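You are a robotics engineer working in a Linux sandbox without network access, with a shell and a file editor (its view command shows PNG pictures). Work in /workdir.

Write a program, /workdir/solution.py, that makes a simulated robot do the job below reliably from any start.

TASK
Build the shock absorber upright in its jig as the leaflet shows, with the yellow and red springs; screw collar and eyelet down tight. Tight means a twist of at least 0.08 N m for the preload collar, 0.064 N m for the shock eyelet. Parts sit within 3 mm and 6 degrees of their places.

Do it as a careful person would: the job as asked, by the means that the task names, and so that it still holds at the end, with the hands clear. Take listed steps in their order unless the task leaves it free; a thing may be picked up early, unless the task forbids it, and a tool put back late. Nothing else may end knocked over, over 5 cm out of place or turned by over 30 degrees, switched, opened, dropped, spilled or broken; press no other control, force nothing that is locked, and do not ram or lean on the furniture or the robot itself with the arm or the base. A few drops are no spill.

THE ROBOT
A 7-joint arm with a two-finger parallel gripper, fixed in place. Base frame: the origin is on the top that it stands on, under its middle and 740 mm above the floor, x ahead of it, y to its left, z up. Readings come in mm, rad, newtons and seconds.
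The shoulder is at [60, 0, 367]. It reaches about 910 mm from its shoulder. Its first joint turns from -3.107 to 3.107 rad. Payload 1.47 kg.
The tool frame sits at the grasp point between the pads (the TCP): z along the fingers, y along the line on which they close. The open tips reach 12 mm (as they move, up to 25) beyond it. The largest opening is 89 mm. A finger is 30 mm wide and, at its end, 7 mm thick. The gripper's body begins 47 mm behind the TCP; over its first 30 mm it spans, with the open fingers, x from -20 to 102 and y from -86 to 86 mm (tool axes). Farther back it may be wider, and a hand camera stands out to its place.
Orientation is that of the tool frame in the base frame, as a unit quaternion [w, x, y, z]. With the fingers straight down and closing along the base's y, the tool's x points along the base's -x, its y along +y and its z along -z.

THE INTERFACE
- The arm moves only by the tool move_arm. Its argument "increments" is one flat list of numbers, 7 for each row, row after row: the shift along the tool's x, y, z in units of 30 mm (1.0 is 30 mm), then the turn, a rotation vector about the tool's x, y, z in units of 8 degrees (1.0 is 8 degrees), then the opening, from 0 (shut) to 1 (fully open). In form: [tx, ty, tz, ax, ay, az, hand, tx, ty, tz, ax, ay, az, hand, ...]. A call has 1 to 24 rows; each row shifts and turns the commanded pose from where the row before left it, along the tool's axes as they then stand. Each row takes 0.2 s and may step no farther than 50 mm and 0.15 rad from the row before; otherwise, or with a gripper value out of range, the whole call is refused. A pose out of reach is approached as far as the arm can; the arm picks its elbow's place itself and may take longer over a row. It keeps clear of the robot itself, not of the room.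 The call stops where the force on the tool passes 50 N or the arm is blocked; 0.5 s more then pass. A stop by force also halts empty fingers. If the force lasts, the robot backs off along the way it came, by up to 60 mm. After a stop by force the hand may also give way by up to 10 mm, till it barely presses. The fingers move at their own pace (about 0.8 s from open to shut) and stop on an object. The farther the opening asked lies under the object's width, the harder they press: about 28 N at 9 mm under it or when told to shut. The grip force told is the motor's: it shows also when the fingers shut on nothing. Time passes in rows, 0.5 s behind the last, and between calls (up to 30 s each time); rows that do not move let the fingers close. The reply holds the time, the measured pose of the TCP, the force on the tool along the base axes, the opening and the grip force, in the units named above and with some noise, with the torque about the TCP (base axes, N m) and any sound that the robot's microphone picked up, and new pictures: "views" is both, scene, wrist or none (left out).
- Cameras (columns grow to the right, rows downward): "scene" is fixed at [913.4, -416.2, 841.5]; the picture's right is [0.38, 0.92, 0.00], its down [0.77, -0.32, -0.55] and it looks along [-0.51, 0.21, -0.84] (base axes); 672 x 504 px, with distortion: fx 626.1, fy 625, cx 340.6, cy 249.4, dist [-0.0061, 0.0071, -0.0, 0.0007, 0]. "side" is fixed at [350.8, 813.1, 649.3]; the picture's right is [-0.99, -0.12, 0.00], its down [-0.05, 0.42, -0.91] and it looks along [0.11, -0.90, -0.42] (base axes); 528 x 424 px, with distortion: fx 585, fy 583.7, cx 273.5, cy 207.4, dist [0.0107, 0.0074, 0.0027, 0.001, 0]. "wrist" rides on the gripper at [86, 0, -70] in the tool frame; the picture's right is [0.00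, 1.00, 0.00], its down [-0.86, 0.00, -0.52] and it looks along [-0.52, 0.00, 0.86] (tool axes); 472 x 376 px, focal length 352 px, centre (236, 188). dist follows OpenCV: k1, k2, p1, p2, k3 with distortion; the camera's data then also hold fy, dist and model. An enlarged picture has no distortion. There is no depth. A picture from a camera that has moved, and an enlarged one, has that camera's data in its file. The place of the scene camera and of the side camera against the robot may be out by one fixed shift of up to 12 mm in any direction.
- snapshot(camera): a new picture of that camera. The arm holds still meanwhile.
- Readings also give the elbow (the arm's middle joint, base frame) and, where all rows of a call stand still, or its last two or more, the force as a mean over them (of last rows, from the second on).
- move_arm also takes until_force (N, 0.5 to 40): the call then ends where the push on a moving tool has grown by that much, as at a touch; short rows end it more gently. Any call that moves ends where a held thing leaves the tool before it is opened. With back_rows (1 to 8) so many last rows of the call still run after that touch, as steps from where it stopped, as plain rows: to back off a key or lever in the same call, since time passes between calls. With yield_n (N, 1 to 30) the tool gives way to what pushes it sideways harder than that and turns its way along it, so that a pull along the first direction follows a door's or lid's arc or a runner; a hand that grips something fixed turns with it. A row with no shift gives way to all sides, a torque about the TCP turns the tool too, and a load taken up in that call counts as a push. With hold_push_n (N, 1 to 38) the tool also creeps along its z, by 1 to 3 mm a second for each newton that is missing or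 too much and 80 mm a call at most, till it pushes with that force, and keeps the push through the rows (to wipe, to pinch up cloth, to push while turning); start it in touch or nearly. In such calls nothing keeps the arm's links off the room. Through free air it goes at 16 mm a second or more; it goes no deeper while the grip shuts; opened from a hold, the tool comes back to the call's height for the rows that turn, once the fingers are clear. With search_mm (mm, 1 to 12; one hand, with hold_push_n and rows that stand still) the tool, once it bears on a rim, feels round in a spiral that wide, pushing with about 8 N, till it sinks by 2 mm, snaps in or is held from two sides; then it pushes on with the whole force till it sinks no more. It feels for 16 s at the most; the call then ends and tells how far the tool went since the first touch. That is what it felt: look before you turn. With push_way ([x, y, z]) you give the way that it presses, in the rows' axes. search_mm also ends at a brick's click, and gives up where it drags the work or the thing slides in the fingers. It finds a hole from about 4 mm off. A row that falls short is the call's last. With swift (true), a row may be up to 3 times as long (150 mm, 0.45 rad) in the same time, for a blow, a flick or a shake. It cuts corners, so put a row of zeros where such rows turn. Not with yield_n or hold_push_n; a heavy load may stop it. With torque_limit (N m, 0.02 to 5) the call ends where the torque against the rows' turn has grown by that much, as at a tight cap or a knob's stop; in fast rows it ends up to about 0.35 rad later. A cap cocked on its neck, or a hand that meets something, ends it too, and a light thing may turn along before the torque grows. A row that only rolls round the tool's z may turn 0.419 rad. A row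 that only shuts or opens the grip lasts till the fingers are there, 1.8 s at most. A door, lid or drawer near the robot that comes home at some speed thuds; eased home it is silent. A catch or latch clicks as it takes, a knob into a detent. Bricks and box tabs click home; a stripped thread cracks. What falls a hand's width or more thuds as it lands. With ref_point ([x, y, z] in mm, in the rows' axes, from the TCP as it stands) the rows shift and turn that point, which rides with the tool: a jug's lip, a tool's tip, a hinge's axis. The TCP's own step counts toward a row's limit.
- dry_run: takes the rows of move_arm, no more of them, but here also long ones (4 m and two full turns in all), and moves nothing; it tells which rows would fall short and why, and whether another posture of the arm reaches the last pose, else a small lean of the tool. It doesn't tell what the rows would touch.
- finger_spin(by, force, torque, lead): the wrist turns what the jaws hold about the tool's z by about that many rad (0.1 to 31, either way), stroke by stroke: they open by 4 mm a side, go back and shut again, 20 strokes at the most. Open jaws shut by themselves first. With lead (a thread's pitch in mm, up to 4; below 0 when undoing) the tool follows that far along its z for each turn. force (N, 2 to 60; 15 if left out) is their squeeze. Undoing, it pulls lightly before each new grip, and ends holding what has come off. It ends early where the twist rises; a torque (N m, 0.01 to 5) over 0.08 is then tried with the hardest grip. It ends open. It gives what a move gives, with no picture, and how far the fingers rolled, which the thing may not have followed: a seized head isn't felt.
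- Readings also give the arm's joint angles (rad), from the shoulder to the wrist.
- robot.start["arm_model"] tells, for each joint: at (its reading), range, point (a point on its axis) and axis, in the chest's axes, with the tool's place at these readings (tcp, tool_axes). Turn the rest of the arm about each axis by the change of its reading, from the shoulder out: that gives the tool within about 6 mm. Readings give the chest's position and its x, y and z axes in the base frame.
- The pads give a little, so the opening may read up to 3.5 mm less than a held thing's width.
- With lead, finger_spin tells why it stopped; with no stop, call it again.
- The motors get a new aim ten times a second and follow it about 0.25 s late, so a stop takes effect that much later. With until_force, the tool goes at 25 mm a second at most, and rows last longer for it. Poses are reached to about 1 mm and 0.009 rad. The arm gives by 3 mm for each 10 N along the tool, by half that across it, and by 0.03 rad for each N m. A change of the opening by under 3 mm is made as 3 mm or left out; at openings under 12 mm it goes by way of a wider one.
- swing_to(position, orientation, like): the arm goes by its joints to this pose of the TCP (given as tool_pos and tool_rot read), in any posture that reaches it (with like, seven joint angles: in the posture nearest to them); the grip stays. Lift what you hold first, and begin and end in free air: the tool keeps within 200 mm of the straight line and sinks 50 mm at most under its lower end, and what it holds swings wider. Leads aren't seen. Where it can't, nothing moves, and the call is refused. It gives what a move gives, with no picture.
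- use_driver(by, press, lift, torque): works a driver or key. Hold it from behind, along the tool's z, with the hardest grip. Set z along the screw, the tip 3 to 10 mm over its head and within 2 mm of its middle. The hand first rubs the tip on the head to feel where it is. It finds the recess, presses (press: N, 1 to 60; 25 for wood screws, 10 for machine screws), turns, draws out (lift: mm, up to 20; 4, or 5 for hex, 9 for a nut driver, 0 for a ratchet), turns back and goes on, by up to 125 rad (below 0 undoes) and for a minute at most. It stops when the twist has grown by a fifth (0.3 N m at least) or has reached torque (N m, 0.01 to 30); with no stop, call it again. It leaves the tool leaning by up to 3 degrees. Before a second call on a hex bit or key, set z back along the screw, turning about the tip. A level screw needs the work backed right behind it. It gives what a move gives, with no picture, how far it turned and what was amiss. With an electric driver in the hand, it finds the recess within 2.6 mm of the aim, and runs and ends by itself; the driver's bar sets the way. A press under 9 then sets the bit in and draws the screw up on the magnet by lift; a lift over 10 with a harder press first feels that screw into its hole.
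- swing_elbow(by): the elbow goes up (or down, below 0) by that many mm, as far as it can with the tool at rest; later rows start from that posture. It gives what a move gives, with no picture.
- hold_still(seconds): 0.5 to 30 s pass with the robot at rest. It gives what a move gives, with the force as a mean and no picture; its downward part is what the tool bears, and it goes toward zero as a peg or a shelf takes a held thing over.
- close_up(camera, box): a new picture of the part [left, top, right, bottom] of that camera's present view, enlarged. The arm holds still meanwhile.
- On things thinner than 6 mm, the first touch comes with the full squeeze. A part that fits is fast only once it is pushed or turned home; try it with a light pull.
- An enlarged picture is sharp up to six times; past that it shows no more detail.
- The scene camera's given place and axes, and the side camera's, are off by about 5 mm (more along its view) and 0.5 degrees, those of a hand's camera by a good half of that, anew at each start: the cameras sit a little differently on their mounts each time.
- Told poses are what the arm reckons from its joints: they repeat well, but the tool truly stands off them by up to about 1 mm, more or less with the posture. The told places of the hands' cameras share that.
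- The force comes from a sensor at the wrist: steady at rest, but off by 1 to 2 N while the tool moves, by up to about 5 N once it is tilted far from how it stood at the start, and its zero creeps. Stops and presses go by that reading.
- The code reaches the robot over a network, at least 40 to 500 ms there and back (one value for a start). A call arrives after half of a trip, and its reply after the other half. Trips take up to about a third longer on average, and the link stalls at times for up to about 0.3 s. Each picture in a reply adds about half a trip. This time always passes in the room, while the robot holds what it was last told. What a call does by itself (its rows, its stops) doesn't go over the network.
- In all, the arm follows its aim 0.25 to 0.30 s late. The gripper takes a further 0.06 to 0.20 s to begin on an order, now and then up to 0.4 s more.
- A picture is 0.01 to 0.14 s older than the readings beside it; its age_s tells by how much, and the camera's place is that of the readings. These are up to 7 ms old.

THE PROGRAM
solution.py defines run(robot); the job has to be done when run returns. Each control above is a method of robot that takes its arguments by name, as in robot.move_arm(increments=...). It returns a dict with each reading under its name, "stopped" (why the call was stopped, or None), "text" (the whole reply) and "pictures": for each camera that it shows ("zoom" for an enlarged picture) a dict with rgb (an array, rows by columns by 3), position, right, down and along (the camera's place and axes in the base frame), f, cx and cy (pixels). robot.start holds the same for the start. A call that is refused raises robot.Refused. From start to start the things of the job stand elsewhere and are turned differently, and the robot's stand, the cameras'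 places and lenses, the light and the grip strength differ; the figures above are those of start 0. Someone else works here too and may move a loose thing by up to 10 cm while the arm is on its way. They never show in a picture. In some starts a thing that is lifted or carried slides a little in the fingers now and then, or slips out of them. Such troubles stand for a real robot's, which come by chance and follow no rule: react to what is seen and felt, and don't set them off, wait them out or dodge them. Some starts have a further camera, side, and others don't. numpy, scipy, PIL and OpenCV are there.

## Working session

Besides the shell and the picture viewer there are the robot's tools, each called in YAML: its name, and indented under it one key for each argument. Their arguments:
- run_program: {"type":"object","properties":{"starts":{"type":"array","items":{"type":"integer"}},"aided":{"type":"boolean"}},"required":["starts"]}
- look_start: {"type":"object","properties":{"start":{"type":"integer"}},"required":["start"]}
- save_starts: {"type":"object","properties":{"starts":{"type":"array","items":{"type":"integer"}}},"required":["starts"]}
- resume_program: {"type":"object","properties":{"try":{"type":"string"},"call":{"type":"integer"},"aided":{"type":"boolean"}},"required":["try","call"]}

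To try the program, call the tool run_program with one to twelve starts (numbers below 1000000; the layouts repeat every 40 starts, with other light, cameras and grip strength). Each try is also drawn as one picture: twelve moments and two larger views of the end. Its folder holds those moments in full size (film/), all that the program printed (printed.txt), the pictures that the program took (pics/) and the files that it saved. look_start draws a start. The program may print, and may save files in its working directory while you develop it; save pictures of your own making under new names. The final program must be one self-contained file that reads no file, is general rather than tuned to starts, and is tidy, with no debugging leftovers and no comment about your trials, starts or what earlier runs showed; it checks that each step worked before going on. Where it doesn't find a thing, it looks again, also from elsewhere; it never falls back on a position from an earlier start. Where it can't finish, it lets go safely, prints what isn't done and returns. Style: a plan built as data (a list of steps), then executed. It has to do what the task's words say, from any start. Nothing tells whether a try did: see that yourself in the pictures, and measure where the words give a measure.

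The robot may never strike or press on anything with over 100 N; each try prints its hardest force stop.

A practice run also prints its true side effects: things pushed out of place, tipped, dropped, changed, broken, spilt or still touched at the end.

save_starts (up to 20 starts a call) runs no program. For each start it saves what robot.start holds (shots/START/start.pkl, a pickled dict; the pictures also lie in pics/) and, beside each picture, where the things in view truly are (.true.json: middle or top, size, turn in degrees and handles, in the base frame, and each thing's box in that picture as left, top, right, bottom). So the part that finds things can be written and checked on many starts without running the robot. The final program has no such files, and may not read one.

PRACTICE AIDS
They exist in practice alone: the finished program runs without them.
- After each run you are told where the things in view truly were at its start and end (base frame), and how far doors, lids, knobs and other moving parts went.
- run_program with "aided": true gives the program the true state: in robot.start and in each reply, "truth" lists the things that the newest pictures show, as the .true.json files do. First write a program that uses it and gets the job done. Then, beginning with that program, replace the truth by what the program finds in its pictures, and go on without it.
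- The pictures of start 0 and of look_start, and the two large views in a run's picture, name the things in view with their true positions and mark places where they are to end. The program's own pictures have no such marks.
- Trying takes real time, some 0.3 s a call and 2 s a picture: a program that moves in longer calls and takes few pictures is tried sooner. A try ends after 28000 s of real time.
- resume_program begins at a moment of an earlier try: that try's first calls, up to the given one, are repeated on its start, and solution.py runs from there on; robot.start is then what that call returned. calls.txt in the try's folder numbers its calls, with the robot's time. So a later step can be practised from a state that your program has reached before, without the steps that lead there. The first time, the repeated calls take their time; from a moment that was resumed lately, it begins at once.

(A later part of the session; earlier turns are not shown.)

```bash
cd /workdir && cat src/35_search.py; cat dev/hooks.py; cat lg.sh fv.py
```

```text
# ---------------------------------------------------------------- searching

COLOURS = {"jig": "dark", "body": "blue", "green spring": "green", "red spring": "red", "yellow spring": "yellow",
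           "collar": "blue", "cup": "dark", "eyelet": "dark", "coupler": None}
BLOBS = {"jig": (22, 30), "body": (24, 7), "green spring": (36, 24), "red spring": (36, 24), "yellow spring": (24, 16),
         "collar": (13, 16), "eyelet": (12, 8)}
SURE = 0.55
BOARD_CORNERS = rectangle(280, 150, BOARD_TOP)
JIG_HOME = shift([0, 35, BOARD_TOP + 20])
BODY_HOME = frame([-178, -76, 25.6], X, Z) @ turn(-7 * DEG * Z)


def flat_poses(xs, ys, yaws):
    x, y, yaw = (values.ravel() for values in np.meshgrid(xs, ys, yaws))
    poses = np.tile(np.eye(4), (len(x), 1, 1))
    poses[:, :3, 0], poses[:, :3, 1] = heading(yaw), heading(yaw + np.pi / 2)
    poses[:, 0, 3], poses[:, 1, 3] = x, y
    return poses


def find_pale_sheet(corners, guesses, views, step):
    """The pose, near one of the guesses that lie `step` apart, where a pale rectangle stands out best."""
    border, along, _ = loop_edges(corners, 28)
    inward = unit(np.cross(np.cross(along, corners.mean(0) - border), along))

    def best(poses, band, count):
        score = np.zeros(len(poses))
        for view in views:
            for first in range(0, len(poses), 8000):
                T = poses[first:first + 8000]
                inner, outer = (view.project((border + side * band * inward) @ T[:, :3, :3].transpose(0, 2, 1)
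                                             + T[:, None, :3, 3]) for side in (1, -1))
                shown = np.all((np.minimum(inner, outer) > 1) & (np.maximum(inner, outer) < view.size - 2), 2)
                contrast = sample(view.paleness, inner) - sample(view.paleness, outer)
                score[first:first + 8000] += np.sum(shown * np.tanh(contrast / 0.08), 1)
        order = np.argsort(-score)[:count]
        return poses[order], score[order[0]] / len(border)

    while True:
        guesses, score = best(guesses, max(0.9 * step, 3), 12 if step > 5 else 2)
        if step < 1:
            return score, guesses[0]
        step /= 2
        steps = step * np.arange(-2, 3)
        guesses = (guesses[:, None] @ flat_poses(steps, steps, steps / 280)).reshape(-1, 4, 4)


def find_board(views):
    """The board's pose, or None. The dark jig tells which way round it lies."""
    guesses = flat_poses(np.arange(-700, 800, 26), np.arange(-750, 751, 26), np.arange(0, 180, 6) * DEG)
    shown = np.any([view.sees(guesses[:, :3, 3]) for view in views], 0)
    score, T = find_pale_sheet(BOARD_CORNERS, guesses[shown & (np.abs(norm(guesses[:, :2, 3]) - 520) < 260)], views, 26)
    patch = flat_poses(np.arange(-20, 21, 5), np.arange(50, 71, 5), [0.0])[:, :3, 3] + 22 * Z
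    ways = (T, T @ turn(np.pi * Z))
    near, far = (np.median(colours_at(moved(way, patch), views)) for way in ways)
    if score > 0.4 and min(near, far) < 0.78 * max(near, far):
        return ways[0] if near < far else ways[1]
    return None


def refine_board(board, views):
    steps = np.arange(-32, 33, 8)
    return find_pale_sheet(BOARD_CORNERS, board @ flat_poses(steps, steps, steps / 560), views, 8)[1]


def colours_at(points, views):
    """The colours in which the views show these points; black if they show none."""
    found = [sample(view.rgb.astype(np.float32), view.project(points[seen]))
             for view in views for seen in [view.sees(points)] if seen.any()]
    return np.concatenate(found or [np.zeros((1, 3))])


def find_leaflet(board, views):
    sheet = SHAPES["leaflet"].solids[0]
    corners = moved(sheet.place @ frame([0, -sheet.half[1], 0], Y), rectangle(*sheet.half[[0, 2]], 0))
    guesses = board @ flat_poses(np.arange(-180, 181, 15), np.arange(165, 270, 15), np.arange(-21, 22, 3.5) * DEG)
    return find_pale_sheet(corners, guesses, views, 15)[1]


def ring_response(view, uv):
    """How much the picture, laid flat on a grid of 2 mm cells, looks like a ring of the coupler's size."""
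    grey = np.log(sample(view.image, uv).mean(2) + 25)
    gradient = cv2.Sobel(grey, cv2.CV_32F, 1, 0) + 1j * cv2.Sobel(grey, cv2.CV_32F, 0, 1)
    field = gradient ** 2 / (np.abs(gradient) ** 2 + 0.25 ** 2)
    place = np.add.outer(1j * np.arange(-24, 25, 2), np.arange(-24, 25, 2)) + 1e-6
    ring = sum(np.exp(-0.5 * ((np.abs(place) - radius) / 1.8) ** 2) for radius in (12.5, 18.5))
    kernel = ring / ring.sum() * (place / np.abs(place)) ** 2
    return cv2.filter2D(field.real, -1, kernel.real) + cv2.filter2D(field.imag, -1, kernel.imag)


def candidates(name, views, board, screens):
    """Places on and round the board where the views suggest that a part lies, the likeliest first."""
    colour, (height, size) = COLOURS[name], BLOBS.get(name, (13, 11))
    x, y = np.meshgrid(np.arange(-480, 481, 2.0), np.arange(-260, 331, 2.0))
    points = moved(board, np.dstack([x, y, np.full_like(x, height)]))
    coarse = points[::3, ::3]
    total, count = np.zeros(x.shape), np.zeros(x.shape)
    for view in views:
        seen = view.sees(coarse.reshape(-1, 3), screens).reshape(coarse.shape[:2]).astype(np.float32)
        seen = cv2.resize(cv2.erode(seen, None) if colour in ("dark", None) else seen, x.shape[::-1])
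        uv = view.project(points)
        total += seen * (sample(view.mask(colour), uv) if colour else ring_response(view, uv))
        count += seen
    evidence = total / (count + 0.5)
    if colour:
        evidence = smooth(evidence, size / 2) - (smooth(evidence, size) if colour == "dark" else 0)
    peaks = (evidence == ndimage.maximum_filter(evidence, 21)) & (evidence > max(0.04, 0.3 * evidence.max()))
    places = points[peaks][np.argsort(-evidence[peaks])]
    return [point for point in places if all(shape.distance(moved(inverse(T), point)) > 5 for shape, T in screens)][:4]


def middle_of_colour(colour, point, radius, views):
    """The middle of the pixels of a colour round a point, as the views place it."""
    for _ in range(4):
        H, g = 0.02 * np.eye(3), 0.02 * point
        for view in views:
            pixels = np.argwhere(view.mask(colour) > 0.5)[:, ::-1]
            pixels = pixels[norm(pixels - view.project(point)) < radius / view.pixel(point)]
            if len(pixels) > 20:
                ray = view.camera[:3, :3] @ unit([*(np.percentile(pixels, [2, 98], 0).mean(0) - view.centre) / view.focal, 1])
                across = np.eye(3) - np.outer(ray, ray)
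                H, g = H + across, g + across @ view.eye
        point = np.linalg.solve(H, g)
    return point


def guesses_at(name, point, any_way_up=False):
    """The ways in which a part may rest with its middle (the body: its cap) at about this point."""
    def leaning(lean, count, span=2 * np.pi):
        return [np.sin(lean * DEG) * heading(a) + np.cos(lean * DEG) * Z for a in np.arange(count) * span / count]

    if name == "jig":
        return list(shift([*point[:2], BOARD_TOP + 20]) @ flat_poses(np.arange(-20, 21, 5), np.arange(-20, 21, 5), [0.0]))
    if name == "body":
        return [frame(point, way, Z) @ shift(back * Z) for way in leaning(92, 60) for back in (62, 70)]
    if name == "eyelet":
        return [frame(point, way, np.cross(Z, way)) @ shift(-2 * Z) for way in leaning(92, 14)]
    if isinstance(SHAPES[name], Spring):
        axes = [Z, *leaning(20, 6), *leaning(50, 10), *leaning(72, 12), *leaning(90, 8, np.pi)]
        return [frame(point, axis, [0.3, 0.5, 0.8]) @ turn(phase * Z) for axis in axes for phase in (0, 2.1, 4.2)]
    axes = [Z, *leaning(25, 6)]
    if any_way_up:
        axes += [-axis for axis in axes] + leaning(90, 12)
    return [frame(point, axis) for axis in axes]


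def has_its_colour(name, T, views, screens):
    if name in ("jig", "body") or isinstance(SHAPES[name], Spring):
        return True
    points = moved(T, 0.85 * SHAPES[name].surface(4))

    def share(colour):
        values = [sample(view.mask(colour), view.project(points[seen])) for view in views
                  for seen in [view.sees(points, screens)] if seen.any()]
        return np.concatenate(values).mean() if values else 0.0

    if COLOURS[name]:
        return share(COLOURS[name]) > (0.7 if name == "cup" else 0.45)
    return share("dark") < 0.7 and all(share(colour) < 0.3 for colour in ("blue", "yellow", "red", "green"))


def recognise(name, point, views, screens=(), expected=None, any_way_up=False):
    """The best (agreement, pose) for a part near a point; the agreement is nought for the wrong colour."""
    shape = SHAPES[name]
    views = sorted((view for view in views if view.sees(point + [30 * unit(view.eye - point)], screens)[0]),
                   key=lambda view: norm(view.project(point) - view.centre))[:3]
    if not views:
        return 0.0, pose(point)
    options = dict(screens=screens, freedom=ON_BOARD if name == "jig" else FREE if len(views) > 1 else (30, 30, 1.5, 1, 1, 1))
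    if name == "collar" or isinstance(shape, Spring):
        point = middle_of_colour(COLOURS[name], point, norm(shape.high) + 5, views)
    fits = [] if expected is None else [fit(shape, expected, views, **options)]
    if not fits or name not in ("jig", "body") or fits[0][0] < SURE:
        fits.append(best_fit(shape, guesses_at(name, point, any_way_up), views, **options))
    score, T = max(fits, key=lambda found: found[0])
    if name in ("jig", "eyelet") or isinstance(shape, Spring) or (name == "body" and T[2, 2] < 0.7):
        phases = [T @ turn(phase * Z) for phase in np.arange(6) * np.pi / (3 if isinstance(shape, Spring) else 6)]
        score, T = max((score, T), best_fit(shape, phases, views, **options), key=lambda found: found[0])
    lowest = moved(T, shape.surface(4))[:, 2].min()
    return score * (has_its_colour(name, T, views, screens) and lowest > -8), T
import pickle, time, traceback
_L=open('log.txt','w'); _t0=time.time(); _S={'n':0,'clock':0,'truth':{},'tag':''}
def log(*a):
    _L.write('%6.1f '%_S['clock']+' '.join(str(np.round(x,2).tolist()) if isinstance(x,(np.ndarray,np.floating,float)) else str(x) for x in a)+'\n'); _L.flush()
NAMES={'shock jig':'jig','shock body':'body','preload collar':'collar','short spring':'yellow spring','spring coupler':'coupler','long red spring':'red spring','spring cup':'cup','shock eyelet':'eyelet','long green spring':'green spring','shock kit board':'board','shock leaflet':'leaflet'}
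class Spy:
    def __init__(s,robot):
        s.r=robot; s.Refused=robot.Refused; s.start=robot.start; s.calls=0; s.see(robot.start)
    def see(s,o):
        if 'clock' in o: _S['clock']=o['clock']
        t=o.get('truth')
        if t:
            for x in (t['things'] if isinstance(t,dict) else t): _S['truth'][NAMES.get(x['name'],x['name'])]=x
    def __getattr__(s,name):
        f=getattr(s.r,name)
        def call(**kw):
            try: o=f(**kw)
            except s.Refused as e:
                log('   REFUSED',name,str(e)[:200]); raise
            s.calls+=1; s.see(o)
            if name=='dry_run':
                if o.get('would fall short'): log('   dry',str(o['would fall short'])[:200])
            elif 'tool_pos' in o:
                log('   #%d'%s.calls,name[:5],len(kw.get('increments',[]))//7,{k:v for k,v in kw.items() if k not in('increments','position','orientation','like')} or '',o['tool_pos'],'F',o.get('mean force') or o['contact_force'],'T',o['wrist_torque'],'w',o['grip_width'],'q',np.array(o['joint angles']),(o['stopped'] or '')[:110],o.get('sound',''),o.get('sounds',''))
            return o
        return call
_vinit=View.__init__
def _view(self,picture,lens,tool=None,hand=()):
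    opening=round(2*(hand[0][0].solids[0].place[1,3]-3.5)) if hand else 0
    _vinit(self,picture,lens,tool,hand); _S['n']+=1; self.number=_S['n']
    d={k:v for k,v in picture.items() if k!='rgb'}; d.update(jpg=cv2.imencode('.png',self.rgb[:,:,::-1])[1],tool=tool,opening=opening,load=(_NAME[id(hand[1][0])],hand[1][1]) if len(hand)>1 else None,error=lens.error.copy(),gain=lens.gain.copy(),truth=dict(_S['truth']),tag=_S['tag'],number=_S['n'])
    with open('views.pkl','ab') as f: pickle.dump(d,f)
    log('   view',_S['n'],_S['tag'])
View.__init__=_view
def _p(T):
    return '%s ax%s yaw%.1f'%(np.round(T[:3,3],1).tolist(),np.round(T[:3,2],3).tolist(),np.degrees(yaw_of(T)))
def _tr(n):
    t=_S['truth'].get(n); return '' if not t else ' TRUE %s tilt%s yaw%s'%(t['centre'],t.get('tilt'),t.get('yaw'))
_NAME={id(v):k for k,v in SHAPES.items()}; _D={'depth':0}
def _wrap(owner,name,after=None):
    f=getattr(owner,name) if owner else globals()[name]
    def g(*a,**k):
        if owner:
            old=_S['tag']; _S['tag']=name+':'+str(a[1] if len(a)>1 and isinstance(a[1],str) else ''); log('>>',_S['tag'])
        t0=time.process_time()
        if not owner: _D['depth']+=1
        try: r=f(*a,**k)
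        except Trouble as e: log('!!',name,e); raise
        finally:
            if owner: _S['tag']=old
            else: _D['depth']-=1
        if after and _D['depth']==0: after(r,a,k,time.process_time()-t0)
        return r
    if owner: setattr(owner,name,g)
    else: globals()[name]=g
def _rec(kind,shape,score,T,views,guess=None):
    with open('fits.pkl','ab') as f: pickle.dump(dict(kind=kind,name=shape,score=score,T=T,guess=guess,views=[v.number for v in views],hand=any(v.tool is not None and np.allclose(v.tool,np.eye(4)) for v in views),tag=_S['tag'],clock=_S['clock']),f)
def _fit(r,a,k,t):
    n=_NAME.get(id(a[0]),'?'); log(' fit',n,'%.2f'%r[0],_p(r[1]),'d',(r[1]-a[1])[:3,3],'r',np.degrees(rotvec_of(r[1]@inverse(a[1]))),_tr(n)); _rec('fit',n,r[0],r[1],a[2],a[1])
def _recog(r,a,k,t):
    log(' rec',a[0],'%.2f'%r[0],_p(r[1]),'%.1fs'%t,_tr(a[0])); _rec('rec',a[0],r[0],r[1],a[2][:3])
_wrap(None,'fit',_fit); _wrap(None,'best_fit',lambda r,a,k,t: (log(' best',_NAME.get(id(a[0])),'%.2f'%r[0],_p(r[1]),'%.1fs'%t),_rec('best',_NAME.get(id(a[0])),r[0],r[1],a[2]))); _wrap(None,'recognise',_recog)
for _n in ('check_stack','find_bench','calibrate_camera','survey','search','confirm'): _wrap(Scout,_n)
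for _n in ('assemble','pick','put_on','tighten','measure_base','measure_in_hand','set_down','recover'):
    if hasattr(Worker,_n): _wrap(Worker,_n)
for _n in ('ways_to_grip','ways_to_turn'): _wrap(Planner,_n,lambda r,a,k,t: log(' options',len(r),'%.1fs'%t))
def _se(self,name,_f=World.seating_error):
    r=_f(self,name)
    if r[0]<30 and _S.get('se')!=r: _S['se']=r; log(' seating',name,'beside %.1f above %.1f lean %.1f'%(r[0],r[1],np.degrees(r[2])))
    return r
World.seating_error=_se
def _tw(self,axis,_f=Worker.twist):
    r=_f(self,axis); log(' twist %.3f'%r); return r
Worker.twist=_tw
def _en(self,options,_f=Arm.enter):
    r=_f(self,options)
    if len(r.path)>1: log(' entered cost %.2f'%r.cost,'of',len(options),'last',_p(r.path[-1]),'x',r.path[-1][:3,0],[(round(d.cost,2),round(np.degrees(np.arctan2(-d.tool[2,0],-d.tool[2,2])))) if isinstance(d,Grip) else d for d in (r.detail if isinstance(r.detail,tuple) else ()) if not isinstance(d,np.ndarray)])
    return r
Arm.enter=_en
_run=run
def run(robot):
    try: _run(Spy(robot))
    except Exception:
        log(traceback.format_exc()); print('CRASH',traceback.format_exc()[-600:])
    log('END real %.0f cpu %.0f'%(time.time()-_t0,time.process_time()))
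#!/bin/bash
# lg.sh run [from] [to]: the log without the raw calls
sed -n "/${2:-.}/,/${3:-END}/p" runs/$1/log.txt | grep -v -E "^ *[0-9.]+ +(${HIDE:-#|view|dry|twist})" | grep -v -E '>> (measure_in_hand|confirm|ways_to|measure_base)' | sed -e 's/ax\[/[/; s/, /,/g; s/^ *//; s/  */ /g' | cut -c1-${W:-170}
"""fv.py run pattern [first count]: draws logged fits on their views."""
import sys; sys.path.insert(0,'.')
from off import *
import re
def fits(run):
    F=[]
    with open(run+'/fits.pkl','rb') as f:
        while True:
            try: F.append(pickle.load(f))
            except EOFError: return F
def views(run):
    V,_=load(run); D={}
    for v in V:
        v.lens=Lens(); v.lens.gain=v.d['gain']; v.lens.error=v.d['error']; D[v.number]=v
    return D
if __name__=='__main__':
    run='runs/'+sys.argv[1]; D=views(run); F=[f for f in fits(run) if re.search(sys.argv[2],'%s %s %s %.1f'%(f['kind'],f['name'],f['tag'],f['clock']))]
    a=int(sys.argv[3]) if len(sys.argv)>3 else 0; n=int(sys.argv[4]) if len(sys.argv)>4 else 8
    ims,labs=[],[]
    for f in F[a:a+n]:
        for k in f['views']:
            v=D[k].from_hand() if f['hand'] else D[k]
            ims.append(draw(v,[(SHAPES[f['name']],f['T'])],1.8)); labs.append('%.0f %s %.2f v%d'%(f['clock'],f['name'],f['score'],k))
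    ims,labs=ims[:12],labs[:12]
    montage(ims,'tmp/m.png',min(4,len(ims)),0.8 if len(ims)>3 else 1,labs)
```

```bash
cd /workdir && for s in 2 5; do echo "=== $s"; W=190 ./lg.sh 029_start$s 'assemble:body' | grep -v -E '^[0-9.]+ (options|fit|best)' | head -90; done
```

```text
=== 2
56.2 >> assemble:body
85.0 rec body 0.69 [610.8,-347.4,26.1] [-0.706,0.708,0.002] yaw-136.2 0.9s TRUE [611.0,-348.0,26.0] tilt90 yaw-135.0
85.0 >> pick:body
93.9 entered cost 2.07 of 11 last [621.0,-357.7,41.0] [0.453,-0.454,-0.767] yaw-45.1 x [0.54,-0.54,0.64] [(0.23,50),39.8]
105.6 >> put_on:body
114.4 entered cost 0.37 of 2 last [416.5,-312.2,99.8] [-0.48,0.593,-0.647] yaw-51.7 x [0.4,-0.51,-0.76] []
143.8 rec body 0.70 [406.4,-300.1,116.5] [-0.001,-0.008,1.0] yaw134.8 0.1s TRUE [407.0,-300.0,115.0] tilt0 yaw135.0
143.8 seating body beside 0.6 above 1.2 lean 0.4
143.8 >> assemble:collar
153.1 rec collar 0.90 [533.4,-161.0,14.2] [0.276,0.283,0.918] yaw-3.0 0.5s TRUE [534.0,-161.0,14.0] tilt23 yaw27.0
153.1 >> pick:collar
158.5 entered cost 1.44 of 8 last [540.3,-157.9,37.6] [-0.254,0.335,-0.907] yaw82.7 x [0.12,0.94,0.31] [(0.0,-36),57]
169.9 >> put_on:collar
174.4 entered cost 0.51 of 24 last [405.1,-304.4,96.8] [0.155,0.583,-0.797] yaw76.2 x [0.19,0.77,0.6] []
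210.3 rec collar 0.88 [406.3,-299.8,73.3] [0.006,0.005,1.0] yaw-15.3 0.9s TRUE [407.0,-300.0,73.0] tilt0 yaw14.0
210.3 seating collar beside 0.3 above 0.2 lean 0.2
210.3 >> tighten:collar
219.5 entered cost 0.43 of 84 last [417.0,-299.8,82.6] [-0.669,0.004,-0.743] yaw-0.3 x [0.74,-0.0,-0.67] [120]
448.1 rec collar 0.89 [405.8,-299.2,67.5] [0.006,0.01,1.0] yaw-15.3 1.0s TRUE [406.0,-299.0,67.0] tilt0 yaw7.0
448.1 seating collar beside 1.0 above -5.7 lean 0.4
448.1 >> assemble:yellow spring
456.1 rec yellow spring 0.98 [643.9,-293.3,26.1] [-0.008,0.009,1.0] yaw80.1 2.3s TRUE [644.0,-293.0,26.0] tilt0 yaw48.0
456.1 >> pick:yellow spring
463.7 entered cost 0.72 of 6 last [639.0,-299.8,46.2] [0.321,0.437,-0.84] yaw55.2 x [0.48,0.69,0.54] [(0.0,-33),52]
475.9 >> put_on:yellow spring
480.6 entered cost 0.25 of 24 last [402.8,-307.0,106.0] [0.222,0.489,-0.844] yaw63.9 x [0.37,0.76,0.54] []
549.0 rec yellow spring 0.99 [405.0,-298.5,87.6] [-0.007,0.001,1.0] yaw61.9 2.4s TRUE [405.0,-298.0,87.0] tilt0 yaw57.0
549.0 seating yellow spring beside 0.2 above 1.5 lean 0.9
549.0 >> assemble:coupler
566.7 rec coupler 0.90 [314.4,-342.7,14.9] [0.005,0.004,1.0] yaw-0.0 0.7s TRUE [315.0,-343.0,15.0] tilt0 yaw-35.0
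566.7 >> pick:coupler
572.2 entered cost 1.00 of 8 last [314.2,-345.2,40.0] [0.075,0.536,-0.841] yaw81.5 x [0.12,0.83,0.54] [(0.0,-33),53.8]
584.0 >> put_on:coupler
588.3 entered cost 0.47 of 24 last [405.0,-302.1,130.3] [0.066,0.564,-0.823] yaw80.4 x [0.14,0.81,0.57] []
622.5 rec coupler 0.81 [404.9,-298.8,107.6] [0.009,-0.014,1.0] yaw-0.3 1.0s TRUE [405.0,-299.0,107.0] tilt0 yaw-40.0
622.5 seating coupler beside 0.5 above 1.7 lean 1.2
622.5 >> assemble:red spring
630.2 rec red spring 0.95 [575.2,-232.2,44.1] [-0.002,-0.005,1.0] yaw37.4 2.9s TRUE [575.0,-232.0,43.0] tilt0 yaw24.0
630.2 >> pick:red spring
639.3 entered cost 0.83 of 8 last [569.2,-238.0,81.7] [0.399,0.376,-0.836] yaw42.9 x [0.61,0.57,0.55] [(0.0,-33),52]
650.7 >> put_on:red spring
655.7 entered cost 0.10 of 24 last [398.0,-303.6,180.6] [0.449,0.315,-0.836] yaw35.3 x [0.68,0.48,0.55] []
715.5 rec red spring 0.94 [404.0,-299.0,146.2] [0.0,-0.006,1.0] yaw5.0 3.4s TRUE [404.0,-299.0,145.0] tilt0 yaw17.0
715.5 seating red spring beside 1.4 above 2.4 lean 0.4
715.5 !! assemble the red spring does not sit as it should
715.5 >> recover:
722.4 >> survey:
745.2 rec jig 0.66 [405.4,-299.9,28.3] [0.001,-0.002,1.0] yaw131.7 0.6s TRUE [406.0,-299.0,28.0] tilt0 yaw131.0
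745.2 rec green spring 0.96 [240.1,-169.8,42.8] [0.015,-0.012,1.0] yaw127.9 3.8s TRUE [241.0,-169.0,43.0] tilt0 yaw135.0
745.2 rec red spring 0.97 [403.4,-299.3,146.2] [-0.002,0.001,1.0] yaw21.5 3.0s TRUE [404.0,-299.0,145.0] tilt0 yaw17.0
745.2 rec cup 0.80 [276.1,-115.4,14.7] [-0.074,0.004,0.997] yaw2.3 0.8s TRUE [277.0,-115.0,15.0] tilt0 yaw-36.0
745.2 rec eyelet 0.84 [316.2,-46.9,14.0] [-0.954,0.29,-0.074] yaw-107.0 1.5s TRUE [317.0,-46.0,14.0] tilt94 yaw-107.0
745.2 >> check_stack:
745.2 >> assemble:body
745.2 >> search:body
781.3 REFUSED swing_to it found no way there; nothing moved
781.3 REFUSED swing_to it found no way there; nothing moved
781.3 REFUSED swing_to it found no way there; nothing moved
781.3 REFUSED swing_to it found no way there; nothing moved
781.3 REFUSED swing_to it found no way there; nothing moved
783.3 REFUSED swing_to it found no way there; nothing moved
784.6 REFUSED swing_to it found no way there; nothing moved
784.6 REFUSED swing_to it found no way there; nothing moved
784.6 REFUSED swing_to it found no way there; nothing moved
784.6 REFUSED swing_to it found no way there; nothing moved
784.6 REFUSED swing_to it found no way there; nothing moved
784.6 REFUSED swing_to it found no way there; nothing moved
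784.6 REFUSED swing_to it found no way there; nothing moved
784.6 REFUSED swing_to it found no way there; nothing moved
791.1 REFUSED swing_to it found no way there; nothing moved
791.1 REFUSED swing_to it found no way there; nothing moved
791.1 REFUSED swing_to it found no way there; nothing moved
791.1 REFUSED swing_to it found no way there; nothing moved
791.1 REFUSED swing_to it found no way there; nothing moved
791.1 REFUSED swing_to it found no way there; nothing moved
791.1 REFUSED swing_to it found no way there; nothing moved
791.1 REFUSED swing_to it found no way there; nothing moved
791.1 REFUSED swing_to it found no way there; nothing moved
791.1 REFUSED swing_to it found no way there; nothing moved
791.1 REFUSED swing_to it found no way there; nothing moved
791.1 REFUSED swing_to it found no way there; nothing moved
791.1 REFUSED swing_to it found no way there; nothing moved
791.1 REFUSED swing_to it found no way there; nothing moved
791.1 REFUSED swing_to it found no way there; nothing moved
821.3 !! search the body is nowhere to be seen
821.3 !! assemble the body is nowhere to be seen
821.3 >> recover:
825.2 >> survey:
846.8 rec jig 0.85 [405.5,-300.9,28.3] [0.001,-0.002,1.0] yaw129.7 0.2s TRUE [406.0,-299.0,28.0] tilt0 yaw131.0
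846.8 rec body 0.62 [385.8,-231.2,111.4] [-0.209,0.978,-0.014] yaw16.0 1.2s TRUE [405.0,-299.0,115.0] tilt0 yaw131.0
=== 5
78.8 >> assemble:body
105.4 rec body 0.69 [578.4,186.9,26.3] [-1.0,0.005,0.0] yaw89.7 0.9s TRUE [578.0,186.0,26.0] tilt90 yaw-90.0
105.4 >> pick:body
115.8 entered cost 1.82 of 9 last [588.9,186.9,39.3] [0.743,-0.004,-0.669] yaw-0.3 x [0.67,-0.0,0.74] [(0.0,42),39.8]
129.4 >> put_on:body
137.7 entered cost 0.44 of 2 last [412.8,73.7,102.6] [-0.665,0.083,-0.742] yaw-7.1 x [0.74,-0.09,-0.67] []
167.3 rec body 0.68 [400.0,75.7,116.3] [0.004,-0.003,1.0] yaw-0.5 0.1s TRUE [400.0,75.0,115.0] tilt0 yaw-180.0
167.3 seating body beside 0.5 above 0.7 lean 0.2
167.3 >> assemble:collar
176.7 rec collar 0.85 [230.4,210.8,14.4] [-0.008,0.01,1.0] yaw2.8 0.5s TRUE [230.0,210.0,15.0] tilt0 yaw-158.0
176.7 >> pick:collar
185.2 entered cost 1.57 of 8 last [234.1,210.6,38.7] [-0.578,0.052,-0.814] yaw173.8 x [-0.81,0.09,0.58] [(0.0,-36),57]
198.8 >> put_on:collar
206.0 entered cost 0.43 of 24 last [402.4,72.3,97.8] [-0.36,0.479,-0.801] yaw125.9 x [-0.47,0.65,0.6] []
248.7 rec collar 0.86 [399.7,75.8,73.6] [0.001,-0.001,1.0] yaw-45.1 0.8s TRUE [400.0,75.0,73.0] tilt0 yaw154.0
248.7 seating collar beside 0.2 above 0.5 lean 0.3
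248.7 >> tighten:collar
256.9 entered cost 0.33 of 83 last [390.5,81.2,82.5] [0.579,-0.336,-0.743] yaw149.9 x [-0.64,0.37,-0.67] [120]
502.8 rec collar 0.88 [398.8,75.9,67.5] [0.002,-0.011,1.0] yaw-45.1 0.9s TRUE [398.0,75.0,67.0] tilt0 yaw149.0
502.8 seating collar beside 1.1 above -5.6 lean 0.9
502.8 >> assemble:yellow spring
513.3 rec yellow spring 0.99 [608.4,-29.6,26.0] [-0.004,0.0,1.0] yaw168.2 2.2s TRUE [607.0,-30.0,26.0] tilt0 yaw171.0
513.3 >> pick:yellow spring
524.0 entered cost 1.03 of 8 last [604.3,-22.5,46.1] [0.274,-0.473,-0.838] yaw-60.3 x [0.41,-0.73,0.55] [(0.0,-33),52]
537.4 >> put_on:yellow spring
542.0 entered cost 0.41 of 24 last [400.1,83.4,105.9] [-0.026,-0.53,-0.848] yaw-93.9 x [-0.06,-0.85,0.53] []
644.9 !! put_on the yellow spring does not go down on to its seat
644.9 !! assemble the yellow spring does not go down on to its seat
644.9 >> recover:
647.7 >> set_down:
651.5 entered cost 1.68 of 40 last [591.5,20.1,37.6] [-0.0,-0.588,-0.809] yaw-90.0 x [-0.0,-0.81,0.59] []
665.5 >> survey:
691.1 rec jig 0.61 [398.7,76.4,28.5] [0.001,0.0,1.0] yaw-3.6 0.7s TRUE [398.0,75.0,28.0] tilt0 yaw178.0
691.1 rec green spring 0.98 [189.7,50.8,43.6] [-0.014,-0.008,1.0] yaw-148.7 3.4s TRUE [190.0,50.0,43.0] tilt0 yaw180.0
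691.1 rec red spring 0.92 [198.4,146.4,42.3] [-0.007,0.004,1.0] yaw-31.7 3.5s TRUE [199.0,145.0,43.0] tilt0 yaw-45.0
691.1 rec yellow spring 0.98 [592.2,14.7,26.8] [0.001,0.017,1.0] yaw-170.5 2.3s TRUE [591.0,14.0,26.0] tilt0 yaw138.0
691.1 rec cup 0.81 [487.1,-37.4,14.1] [0.074,0.027,0.997] yaw2.8 0.4s TRUE [487.0,-38.0,15.0] tilt0 yaw153.0
691.1 rec eyelet 0.84 [343.7,253.2,14.5] [0.897,-0.439,-0.056] yaw63.8 1.3s TRUE [343.0,252.0,14.0] tilt94 yaw65.0
691.1 rec coupler 0.69 [535.2,121.9,14.5] [0.041,0.005,0.999] yaw-0.4 0.7s TRUE [535.0,121.0,15.0] tilt0 yaw131.0
691.1 >> check_stack:
713.9 rec collar 0.89 [399.4,74.9,67.8] [0.001,0.01,1.0] yaw-45.1 1.0s TRUE [399.0,75.0,67.0] tilt0 yaw152.0
713.9 seating collar beside 0.7 above -4.4 lean 0.9
713.9 >> assemble:yellow spring
723.7 rec yellow spring 0.98 [592.5,14.1,26.4] [-0.003,-0.001,1.0] yaw141.5 2.4s TRUE [591.0,14.0,26.0] tilt0 yaw138.0
723.7 >> pick:yellow spring
733.1 entered cost 1.15 of 8 last [591.2,6.0,46.5] [0.088,0.539,-0.838] yaw81.1 x [0.13,0.83,0.55] [(0.0,-33),52]
748.3 >> put_on:yellow spring
753.1 entered cost 0.27 of 24 last [400.3,66.9,105.6] [-0.114,0.522,-0.845] yaw105.2 x [-0.22,0.82,0.53] []
832.6 rec yellow spring 0.99 [398.6,74.8,87.8] [0.002,-0.009,1.0] yaw167.3 2.6s TRUE [398.0,74.0,87.0] tilt0 yaw163.0
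832.6 seating yellow spring beside 0.9 above 2.4 lean 0.8
832.6 !! assemble the yellow spring does not sit as it should
832.6 >> recover:
840.1 >> survey:
866.6 rec jig 0.71 [398.8,75.6,28.6] [0.001,0.0,1.0] yaw-0.7 0.7s TRUE [398.0,75.0,28.0] tilt0 yaw178.0
866.6 rec green spring 0.95 [189.5,50.1,43.3] [-0.01,0.008,1.0] yaw-163.4 3.4s TRUE [190.0,50.0,43.0] tilt0 yaw180.0
866.6 rec red spring 0.91 [198.3,145.5,42.2] [-0.003,-0.005,1.0] yaw-43.6 3.6s TRUE [199.0,145.0,43.0] tilt0 yaw-45.0
866.6 rec yellow spring 0.91 [398.5,74.8,90.5] [0.01,0.007,1.0] yaw-140.5 2.4s TRUE [398.0,74.0,87.0] tilt0 yaw163.0
866.6 rec cup 0.78 [487.0,-37.9,15.1] [-0.009,-0.073,0.997] yaw-0.0 0.6s TRUE [487.0,-38.0,15.0] tilt0 yaw153.0
866.6 rec eyelet 0.84 [343.3,252.3,12.5] [0.9,-0.432,-0.062] yaw-115.7 0.7s TRUE [343.0,252.0,14.0] tilt94 yaw65.0
866.6 rec coupler 0.66 [534.8,121.3,14.7] [0.055,-0.002,0.998] yaw0.0 0.7s TRUE [535.0,121.0,15.0] tilt0 yaw131.0
866.6 rec coupler 0.66 [534.8,121.3,14.7] [0.054,-0.004,0.999] yaw-0.0 0.6s TRUE [535.0,121.0,15.0] tilt0 yaw131.0
866.6 >> search:coupler
866.6 rec coupler 0.66 [534.8,121.3,14.7] [0.054,-0.004,0.999] yaw-0.0 0.5s TRUE [535.0,121.0,15.0] tilt0 yaw131.0
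890.4 rec coupler 0.83 [535.1,121.7,15.6] [0.001,0.002,1.0] yaw-2.2 0.6s TRUE [535.0,121.0,15.0] tilt0 yaw131.0
890.4 >> check_stack:
899.9 rec collar 0.00 [399.6,75.0,67.0] [0.0,0.0,1.0] yaw0.0 0.0s TRUE [399.0,75.0,67.0] tilt0 yaw152.0
907.9 rec body 0.67 [399.1,75.4,116.2] [0.003,-0.012,1.0] yaw-0.1 0.1s TRUE [399.0,75.0,115.0] tilt0 yaw178.0
907.9 seating body beside 0.5 above 0.6 lean 0.7
907.9 >> assemble:collar
917.3 rec collar 0.00 [399.6,75.0,67.0] [0.0,0.0,1.0] yaw0.0 0.0s TRUE [399.0,75.0,67.0] tilt0 yaw152.0
917.3 >> search:collar
953.9 rec collar 0.91 [399.3,75.3,63.5] [0.009,-0.006,-1.0] yaw3.0 0.9s TRUE [399.0,75.0,67.0] tilt0 yaw152.0
953.9 seating collar beside 0.8 above -10.2 lean 178.7
953.9 >> pick:collar
953.9 !! pick there is no room to grip the collar
953.9 !! assemble there is no room to grip the collar
953.9 >> recover:
959.8 >> survey:
988.9 rec jig 0.67 [399.0,75.3,28.6] [0.001,-0.0,1.0] yaw114.0 0.2s TRUE [398.0,75.0,28.0] tilt0 yaw178.0
988.9 rec green spring 0.94 [189.3,50.0,43.3] [-0.007,0.006,1.0] yaw-166.4 3.1s TRUE [190.0,50.0,43.0] tilt0 yaw180.0
988.9 rec red spring 0.91 [198.3,145.5,42.4] [-0.005,-0.004,1.0] yaw-42.7 3.6s TRUE [199.0,145.0,43.0] tilt0 yaw-45.0
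988.9 rec yellow spring 0.89 [398.4,74.2,90.9] [0.02,0.035,0.999] yaw-106.2 2.4s TRUE [398.0,74.0,87.0] tilt0 yaw163.0
988.9 rec collar 0.00 [399.3,75.3,63.5] [0.0,0.0,1.0] yaw0.0 0.0s TRUE [399.0,75.0,67.0] tilt0 yaw152.0
988.9 rec cup 0.78 [486.9,-38.4,14.5] [-0.004,-0.07,0.998] yaw-2.2 0.6s TRUE [487.0,-38.0,15.0] tilt0 yaw153.0
988.9 rec eyelet 0.83 [343.2,252.4,13.5] [0.9,-0.43,-0.069] yaw-115.5 0.8s TRUE [343.0,252.0,14.0] tilt94 yaw65.0
988.9 rec coupler 0.67 [535.0,121.0,14.6] [0.076,-0.022,0.997] yaw-3.1 0.7s TRUE [535.0,121.0,15.0] tilt0 yaw131.0
988.9 rec coupler 0.68 [535.0,121.0,14.6] [0.077,-0.025,0.997] yaw-3.7 0.6s TRUE [535.0,121.0,15.0] tilt0 yaw131.0
988.9 >> search:collar
1011.8 rec collar 0.82 [398.9,75.5,63.2] [-0.003,0.002,-1.0] yaw-2.0 0.9s TRUE [399.0,75.0,67.0] tilt0 yaw152.0
1011.8 >> search:coupler
```

```bash
cd /workdir && HIDE='view|dry' W=150 ./lg.sh 029_start5 'put_on:yellow' 'recover' | sed -e 's/ q \[.*\] / /; s/ T \[[^]]*\]//' | head -75
```

```text
537.4 >> put_on:yellow spring
540.9 #301 swing 0 [400.1,83.8,265.0] F [0.0,0.2,-1.0] w 35.7 
542.0 #302 move_ 1 [400.0,84.0,265.0] F [0.2,-0.04,-1.3] w 35.7 
542.0 entered cost 0.41 of 24 last [400.1,83.4,105.9] [-0.026,-0.53,-0.848] yaw-93.9 x [-0.06,-0.85,0.53] []
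544.5 #305 move_ 4 [351.2,106.9,274.4] F [0.3,-0.2,-1.4] w 35.7 
547.4 #308 move_ 5 [451.1,100.7,275.1] F [0.2,0.0,-1.4] w 35.7 
549.3 #310 move_ 2 [399.8,84.4,265.0] F [0.1,-0.4,-1.5] w 35.7 
549.3 best body 0.79 [398.7,75.2,114.7] [-0.005,-0.005,1.0] yaw-0.1 0.6s
551.0 #311 move_ 1 [398.6,81.7,253.5] F [0.5,0.0,-1.0] w 35.7 
551.0 fit yellow spring 0.97 [-4.4,-0.1,20.3] [0.527,-0.013,-0.85] yaw126.8 d [-0.22,-0.05,-0.41] r [-0.25,0.01,-0.14] TRUE [398.0,75.0,233.0] tilt2 y
551.0 best yellow spring 0.97 [-3.7,-0.1,19.7] [0.524,-0.008,-0.851] yaw127.2 0.7s
553.4 #313 move_ 1 [397.5,81.6,245.2] F [0.3,0.0,-1.1] w 35.7 
554.5 #314 move_ 1 [398.2,82.3,242.8] F [0.1,0.1,-1.1] w 35.7 
560.3 #315 move_ 24 {'until_force': 5} [399.2,81.9,183.2] F [0.2,-0.1,-1.2] w 35.7 
566.0 #316 move_ 24 {'until_force': 5} [401.1,82.3,124.3] F [0.0,-0.1,-1.2] w 35.7 
568.3 #317 move_ 9 {'until_force': 5} [401.0,82.5,111.3] F [0.0,-0.2,-0.3] w 35.7 stopped
569.6 #318 move_ 2 [400.8,82.5,115.0] F [0.1,-0.1,-1.2] w 35.7 
569.6 fit yellow spring 0.59 [-4.2,-0.1,19.7] [0.581,-0.043,-0.812] yaw125.0 d [0.16,0.09,-0.68] r [-1.49,-3.81,-0.84] TRUE [400.0,75.0,95.0] tilt2 ya
569.6 best yellow spring 0.61 [0.3,-0.0,13.5] [0.69,-0.058,-0.722] yaw121.1 0.6s
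571.9 #320 move_ 1 [398.2,83.1,114.4] F [0.3,-0.3,-1.5] w 35.7 
573.8 #321 move_ 6 {'until_force': 5} [397.9,83.6,107.3] F [0.1,0.0,-0.3] w 35.7 stopped 
575.1 #322 move_ 2 [397.6,83.3,110.9] F [-0.1,0.0,-1.3] w 35.7 
575.1 fit yellow spring 0.56 [-3.7,-0.4,18.9] [0.548,-0.043,-0.835] yaw126.2 d [0.51,-0.38,-0.71] r [-0.25,2.36,0.33] TRUE [398.0,75.0,92.0] tilt4 yaw
575.1 best yellow spring 0.59 [2.3,-1.2,11.0] [0.709,-0.003,-0.705] yaw122.4 0.6s
577.6 #324 move_ 1 [398.4,82.4,111.0] F [0.2,-0.1,-1.4] w 35.7 
579.3 #325 move_ 5 {'until_force': 5} [398.0,83.3,107.3] F [0.1,0.1,-0.7] w 35.7 stopped 
580.6 #326 move_ 2 [397.6,83.0,111.0] F [0.0,-0.1,-1.3] w 35.7 
580.6 fit yellow spring 0.58 [-3.2,-0.3,18.5] [0.549,-0.042,-0.835] yaw126.5 d [0.49,0.11,-0.41] r [-0.12,-0.06,0.27] TRUE [398.0,76.0,91.0] tilt3 yaw
580.6 best yellow spring 0.60 [1.5,-1.0,12.0] [0.695,-0.014,-0.719] yaw122.8 0.6s
582.9 #328 move_ 1 [398.4,82.4,110.7] F [0.3,-0.2,-1.3] w 35.7 
584.6 #329 move_ 5 {'until_force': 5} [398.5,82.6,107.4] F [0.0,0.1,-0.3] w 35.7 stopped in
585.9 #330 move_ 2 [398.4,82.3,111.8] F [-0.1,0.1,-1.1] w 35.7 
585.9 fit yellow spring 0.58 [-2.9,-0.3,18.3] [0.548,-0.031,-0.836] yaw127.0 d [0.36,0.0,-0.26] r [0.43,0.09,0.51] TRUE [398.0,75.0,92.0] tilt3 yaw139
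585.9 best yellow spring 0.60 [0.6,-0.6,13.4] [0.573,-0.028,-0.819] yaw126.5 0.6s
588.4 #332 move_ 1 [397.4,83.1,111.1] F [0.1,-0.2,-1.3] w 35.7 
590.0 #333 move_ 6 {'until_force': 5} [396.9,82.5,107.1] F [0.2,-0.1,-0.6] w 35.7 stopped 
591.3 #334 move_ 2 [396.7,82.3,111.2] F [-0.4,-0.5,-1.0] w 35.7 
591.3 fit yellow spring 0.59 [-2.6,-0.6,17.7] [0.55,-0.032,-0.835] yaw127.1 d [0.24,-0.25,-0.6] r [-0.17,-0.13,0.19] TRUE [397.0,75.0,92.0] tilt2 yaw1
591.3 best yellow spring 0.61 [1.0,-0.9,12.7] [0.606,-0.02,-0.795] yaw125.8 0.6s
593.8 #336 move_ 1 [399.0,83.0,110.3] F [0.2,-0.2,-1.5] w 35.7 
595.3 #337 move_ 5 {'until_force': 5} [398.7,82.9,107.2] F [-0.1,-0.3,-0.7] w 35.7 stopped 
596.5 #338 move_ 2 [398.7,82.8,111.2] F [-0.2,-0.2,-1.6] w 35.7 
596.5 fit yellow spring 0.57 [-2.3,-0.4,17.2] [0.578,-0.034,-0.816] yaw126.6 d [0.3,0.15,-0.44] r [-0.22,-1.92,0.1] TRUE [399.0,76.0,92.0] tilt2 yaw13
596.5 best yellow spring 0.58 [1.9,-0.9,11.7] [0.708,-0.024,-0.706] yaw122.4 0.6s
598.9 #340 move_ 1 [399.0,84.7,110.5] F [0.3,0.0,-1.5] w 35.7 
600.4 #341 move_ 6 {'until_force': 5} [398.7,84.6,107.1] F [-0.2,0.1,-0.4] w 35.7 stopped i
601.7 #342 move_ 2 [398.8,84.4,111.0] F [0.3,-0.1,-1.5] w 35.7 
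601.7 fit yellow spring 0.56 [-1.9,-0.2,16.7] [0.679,-0.022,-0.734] yaw124.2 d [0.42,0.23,-0.57] r [0.27,-7.48,0.71] TRUE [399.0,76.0,91.0] tilt3 yaw1
601.7 best yellow spring 0.57 [2.8,-0.7,10.6] [0.707,-0.025,-0.707] yaw122.7 0.6s
604.1 #344 move_ 1 [398.4,85.6,110.3] F [-0.3,2.4,-0.4] w 35.7 
605.8 #345 move_ 6 {'until_force': 5} [398.6,84.4,106.5] F [0.1,0.3,-1.5] w 35.7 stopped 
607.0 #346 move_ 2 [398.4,83.3,110.5] F [0.6,-0.1,-1.1] w 35.7 
607.0 fit yellow spring 0.58 [-1.2,-0.1,16.2] [0.694,-0.014,-0.72] yaw124.2 d [0.65,0.15,-0.46] r [0.09,-1.18,0.59] TRUE [398.0,74.0,93.0] tilt3 yaw13
607.0 best yellow spring 0.61 [3.8,-0.7,10.6] [0.707,-0.018,-0.707] yaw123.6 0.6s
609.5 #348 move_ 1 [398.0,86.0,109.0] F [0.4,-0.2,-1.5] w 35.7 
611.0 #349 move_ 6 {'until_force': 5} [398.4,86.5,105.7] F [0.3,0.2,-0.7] w 35.7 stopped i
612.4 #350 move_ 2 [397.8,86.0,109.3] F [0.4,-0.1,-1.5] w 35.7 
612.4 fit yellow spring 0.53 [-0.3,0.3,16.1] [0.679,-0.043,-0.733] yaw124.3 d [0.94,0.36,-0.11] r [-1.41,1.16,-0.87] TRUE [398.0,76.0,92.0] tilt4 yaw1
612.4 best yellow spring 0.58 [4.9,-0.5,10.9] [0.679,-0.036,-0.733] yaw124.0 0.6s
614.7 #352 move_ 1 [399.0,85.2,109.6] F [0.4,0.0,-1.5] w 35.7 
616.2 #353 move_ 7 {'until_force': 5} [398.6,85.6,106.1] F [0.2,-0.2,-0.6] w 35.7 stopped 
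617.5 #354 move_ 2 [399.2,84.8,110.3] F [0.2,-0.1,-1.5] w 35.7 
617.5 fit yellow spring 0.61 [0.0,-0.1,15.3] [0.688,-0.052,-0.724] yaw124.1 d [0.35,-0.41,-0.83] r [-0.63,-0.73,-0.1] TRUE [399.0,75.0,92.0] tilt4 yaw
617.5 best yellow spring 0.66 [5.7,-0.6,8.4] [0.696,-0.039,-0.716] yaw123.7 0.7s
620.0 #356 move_ 1 [397.5,85.5,108.9] F [0.4,0.0,-1.4] w 35.7 
621.5 #357 move_ 7 {'until_force': 5} [397.9,85.8,106.1] F [0.3,0.3,-0.5] w 35.7 stopped 
622.9 #358 move_ 2 [397.2,85.3,110.4] F [0.2,-0.2,-1.6] w 35.7 
622.9 fit yellow spring 0.61 [0.2,-0.5,14.9] [0.705,-0.006,-0.709] yaw124.9 d [0.19,-0.35,-0.35] r [1.71,-1.23,1.99] TRUE [398.0,75.0,92.0] tilt5 yaw1
622.9 best yellow spring 0.63 [5.1,-1.5,9.8] [0.717,0.007,-0.697] yaw124.9 0.7s
625.2 #360 move_ 1 [399.2,86.7,108.7] F [0.0,-0.2,-1.5] w 35.7 
626.8 #361 move_ 7 {'until_force': 5} [399.4,86.6,105.9] F [0.4,0.1,-0.9] w 35.7 stopped i
628.1 #362 move_ 2 [398.7,86.2,109.2] F [0.1,0.0,-1.4] w 35.7 
628.1 fit yellow spring 0.59 [1.4,0.5,14.5] [0.68,-0.092,-0.728] yaw124.1 d [1.19,0.92,-0.39] r [-3.91,1.8,-3.02] TRUE [399.0,76.0,92.0] tilt5 yaw139.
628.1 best yellow spring 0.62 [6.7,-0.0,9.8] [0.699,-0.075,-0.711] yaw123.3 0.6s
630.5 #364 move_ 1 [397.8,87.3,109.9] F [-0.9,-0.4,0.6] w 35.7 
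```

```bash
cd /workdir && for s in 8 12; do echo "=== $s"; grep -B14 -m1 'REFUSED move' runs/029_start$s/log.txt | cut -c1-230; done; for s in 1 3 4 6 9 10 11 13; do echo "== $s"; awk '/>> tighten/{print ""; print $0} /twist/{printf "%s ", $3}' runs/029_start$s/log.txt | awk '/tighten/{print; next} NF>0{s=""; for(i=NF-16;i<=NF;i++) s=s" "$i; print s}'; done
```

```text
=== 8
 419.9    #253 move_ 3  [490.9, 181.6, 82.9] F [-1.9, 0.4, 0.8] T [0.11, 0.14, 0.05] w 40.8 q [1.67, 1.57, -1.42, 1.9, -1.95, -0.8, 0.66]   
 419.9  twist 0.060
 421.2    #254 move_ 3  [494.2, 184.1, 82.9] F [-1.0, 1.5, 0.5] T [0.13, 0.04, 0.04] w 40.8 q [1.48, 1.73, -1.52, 1.52, -2.07, -1.16, 1.16]   
 421.2  twist 0.041
 422.6    #255 move_ 3  [497.5, 185.2, 82.8] F [-1.0, 2.7, 0.9] T [0.19, 0.02, 0.04] w 40.8 q [1.19, 1.72, -1.48, 1.06, -2.22, -1.42, 1.62]   
 422.6  twist 0.044
 424.1    #256 move_ 3  [499.6, 184.7, 83.0] F [2.0, 2.3, 1.3] T [0.08, -0.07, 0.06] w 40.8 q [0.83, 1.71, -1.29, 0.45, -2.42, -1.66, 2.06]   
 424.1  twist 0.039
 425.1    #257 move_ 3  [499.4, 184.3, 83.2] F [3.3, 3.1, 0.3] T [0.11, -0.13, 0.08] w 40.8 q [0.82, 1.71, -1.29, 0.45, -2.42, -1.66, 2.07]   
 425.1  twist 0.046
 427.1    #258 move_ 2  [499.4, 184.3, 83.2] F [-0.14, 0.14, 0.39] T [0.03, -0.01, 0.03] w 56.8 q [0.82, 1.71, -1.29, 0.46, -2.42, -1.66, 2.07]   
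 431.4    #259 move_ 16  [487.9, 168.4, 84.4] F [-0.4, -0.3, 0.4] T [0.05, -0.01, 0.0] w 56.8 q [-0.27, 0.48, 0.55, 2.4, -3.04, 0.4, -0.43]   
 431.4  twist 0.001
 433.0    #260 move_ 2  [487.0, 168.6, 84.5] F [-0.63, -0.7, 0.57] T [0.07, -0.04, 0.02] w 40.8 q [-0.28, 0.48, 0.55, 2.4, -3.04, 0.4, -0.42]   
 433.0    REFUSED move_arm row 1 steps farther than a row can; nothing moved
=== 12
 436.2    #268 move_ 3  [490.5, 181.8, 82.2] F [-0.9, -1.0, 3.8] T [0.06, 0.1, 0.02] w 39.6 q [1.68, 1.58, -1.43, 1.9, -1.93, -0.81, 0.66]   
 436.2  twist 0.036
 437.6    #269 move_ 3  [493.4, 184.5, 82.2] F [-0.3, -0.3, 4.3] T [0.04, 0.12, -0.07] w 39.6 q [1.48, 1.74, -1.53, 1.52, -2.06, -1.17, 1.16]   
 437.6  twist -0.065
 438.9    #270 move_ 3  [497.0, 186.0, 82.0] F [0.4, 1.4, 4.7] T [0.02, 0.16, -0.13] w 39.6 q [1.19, 1.72, -1.49, 1.05, -2.22, -1.43, 1.63]   
 438.9  twist -0.138
 440.2    #271 move_ 3  [499.1, 185.5, 82.1] F [4.3, 3.0, 3.7] T [-0.04, 0.03, -0.06] w 39.6 q [0.83, 1.72, -1.35, 0.46, -2.36, -1.67, 2.05]   
 440.2  twist -0.108
 441.4    #272 move_ 3  [499.1, 185.2, 82.3] F [3.7, 3.3, 2.0] T [-0.07, 0.14, -0.12] w 39.6 q [0.83, 1.72, -1.35, 0.46, -2.35, -1.67, 2.06]   
 441.4  twist -0.161
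 442.9    #273 move_ 2  [498.7, 184.6, 82.3] F [2.15, 2.21, 1.48] T [-0.08, 0.21, -0.18] w 56.8 q [0.84, 1.72, -1.34, 0.49, -2.36, -1.66, 2.05]   
 447.3    #274 move_ 16  [487.7, 169.1, 84.1] F [-1.8, -0.6, -0.1] T [0.07, -0.19, -0.02] w 56.8 q [-0.29, 0.49, 0.56, 2.4, -3.05, 0.41, -0.42]   
 447.3  twist -0.023
 449.4    #275 move_ 2  [487.6, 169.3, 83.9] F [-2.33, -0.72, 0.14] T [0.06, -0.22, -0.03] w 39.6 q [-0.29, 0.49, 0.57, 2.4, -3.05, 0.41, -0.42]   
 449.4    REFUSED move_arm row 1 steps farther than a row can; nothing moved
== 1
 230.9 >> tighten:collar
 0.020 0.010 0.047 0.080 0.078 0.002 -0.016 -0.002 0.024 0.060 0.082 0.219 0.000 0.154 0.230 0.052 0.408
 831.3 >> tighten:eyelet
 -0.024 -0.032 -0.012 0.009 0.007 -0.012 -0.022 0.008 0.029 0.070 0.170 0.180 0.180 0.229 0.210 0.210 0.230
== 3
 230.5 >> tighten:collar
 0.006 0.005 -0.022 -0.020 -0.046 -0.031 -0.043 -0.003 -0.036 -0.006 -0.023 0.006 -0.056 -0.037 -0.025 0.012 0.316
 979.5 >> tighten:eyelet
 0.020 0.010 0.010 0.010 0.040 0.010 -0.000 0.020 0.070 0.090 0.150 0.180 0.200 0.160 0.180 0.170 0.240
== 4
 279.8 >> tighten:collar
 -0.100 -0.119 -0.171 -0.100 0.138 0.074 0.119 0.093 -0.003 -0.066 -0.067 -0.087 0.013 0.052 0.048 0.186 0.497
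1153.2 >> tighten:eyelet
 -0.020 -0.010 -0.020 -0.020 -0.010 -0.010 -0.030 -0.010 0.010 0.090 0.130 0.140 0.160 0.170 0.190 0.200 0.200
== 6
 271.5 >> tighten:collar
 -0.049 -0.011 -0.041 -0.099 -0.067 -0.065 0.056 -0.005 -0.049 -0.079 -0.093 -0.074 0.036 0.046 0.221 0.109 0.455
 970.0 >> tighten:eyelet
 -0.000 0.020 0.010 -0.010 -0.010 -0.010 -0.000 -0.000 0.040 0.090 0.120 0.130 0.150 0.190 0.170 0.180 0.190
== 9
 213.8 >> tighten:collar
 -0.039 0.001 0.008 -0.005 -0.008 -0.005 0.000 -0.036 -0.034 -0.023 -0.027 -0.018 0.011 0.048 0.076 0.097 0.289
 783.4 >> tighten:eyelet
 0.009 0.021 0.022 0.020 0.032 -0.012 -0.022 0.039 0.075 0.120 0.169 0.179 0.198 0.220 0.199 0.229 0.271
== 10
 227.9 >> tighten:collar
 -0.017 -0.010 -0.000 0.016 -0.028 -0.020 -0.040 -0.028 -0.022 -0.023 -0.033 -0.045 0.057 0.076 0.002 0.153 0.340
 919.9 >> tighten:eyelet
 -0.010 -0.000 0.000 0.000 0.020 -0.000 -0.010 0.030 0.060 0.040 0.180 0.180 0.170 0.200 0.200 0.200 0.220
== 11
 205.9 >> tighten:collar
 0.125 0.020 0.035 0.063 0.078 0.109 0.142 0.113 0.137 0.134 0.114 0.149 0.211 0.237 0.243 0.238 0.233
 983.0 >> tighten:eyelet
 0.020 0.020 0.031 0.010 -0.000 0.020 0.030 0.010 0.010 0.040 0.020 0.030 0.050 0.069 0.110 0.150 0.220
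== 13
 231.6 >> tighten:collar
 -0.020 0.006 0.009 -0.008 0.006 0.040 0.017 -0.003 -0.000 0.017 0.011 0.012 0.026 0.036 0.112 -0.010 0.352
 874.5 >> tighten:eyelet
 -0.009 0.010 0.010 0.032 0.033 -0.043 -0.037 0.010 0.071 0.113 0.183 0.183 0.203 0.202 0.242 0.243 0.244
```

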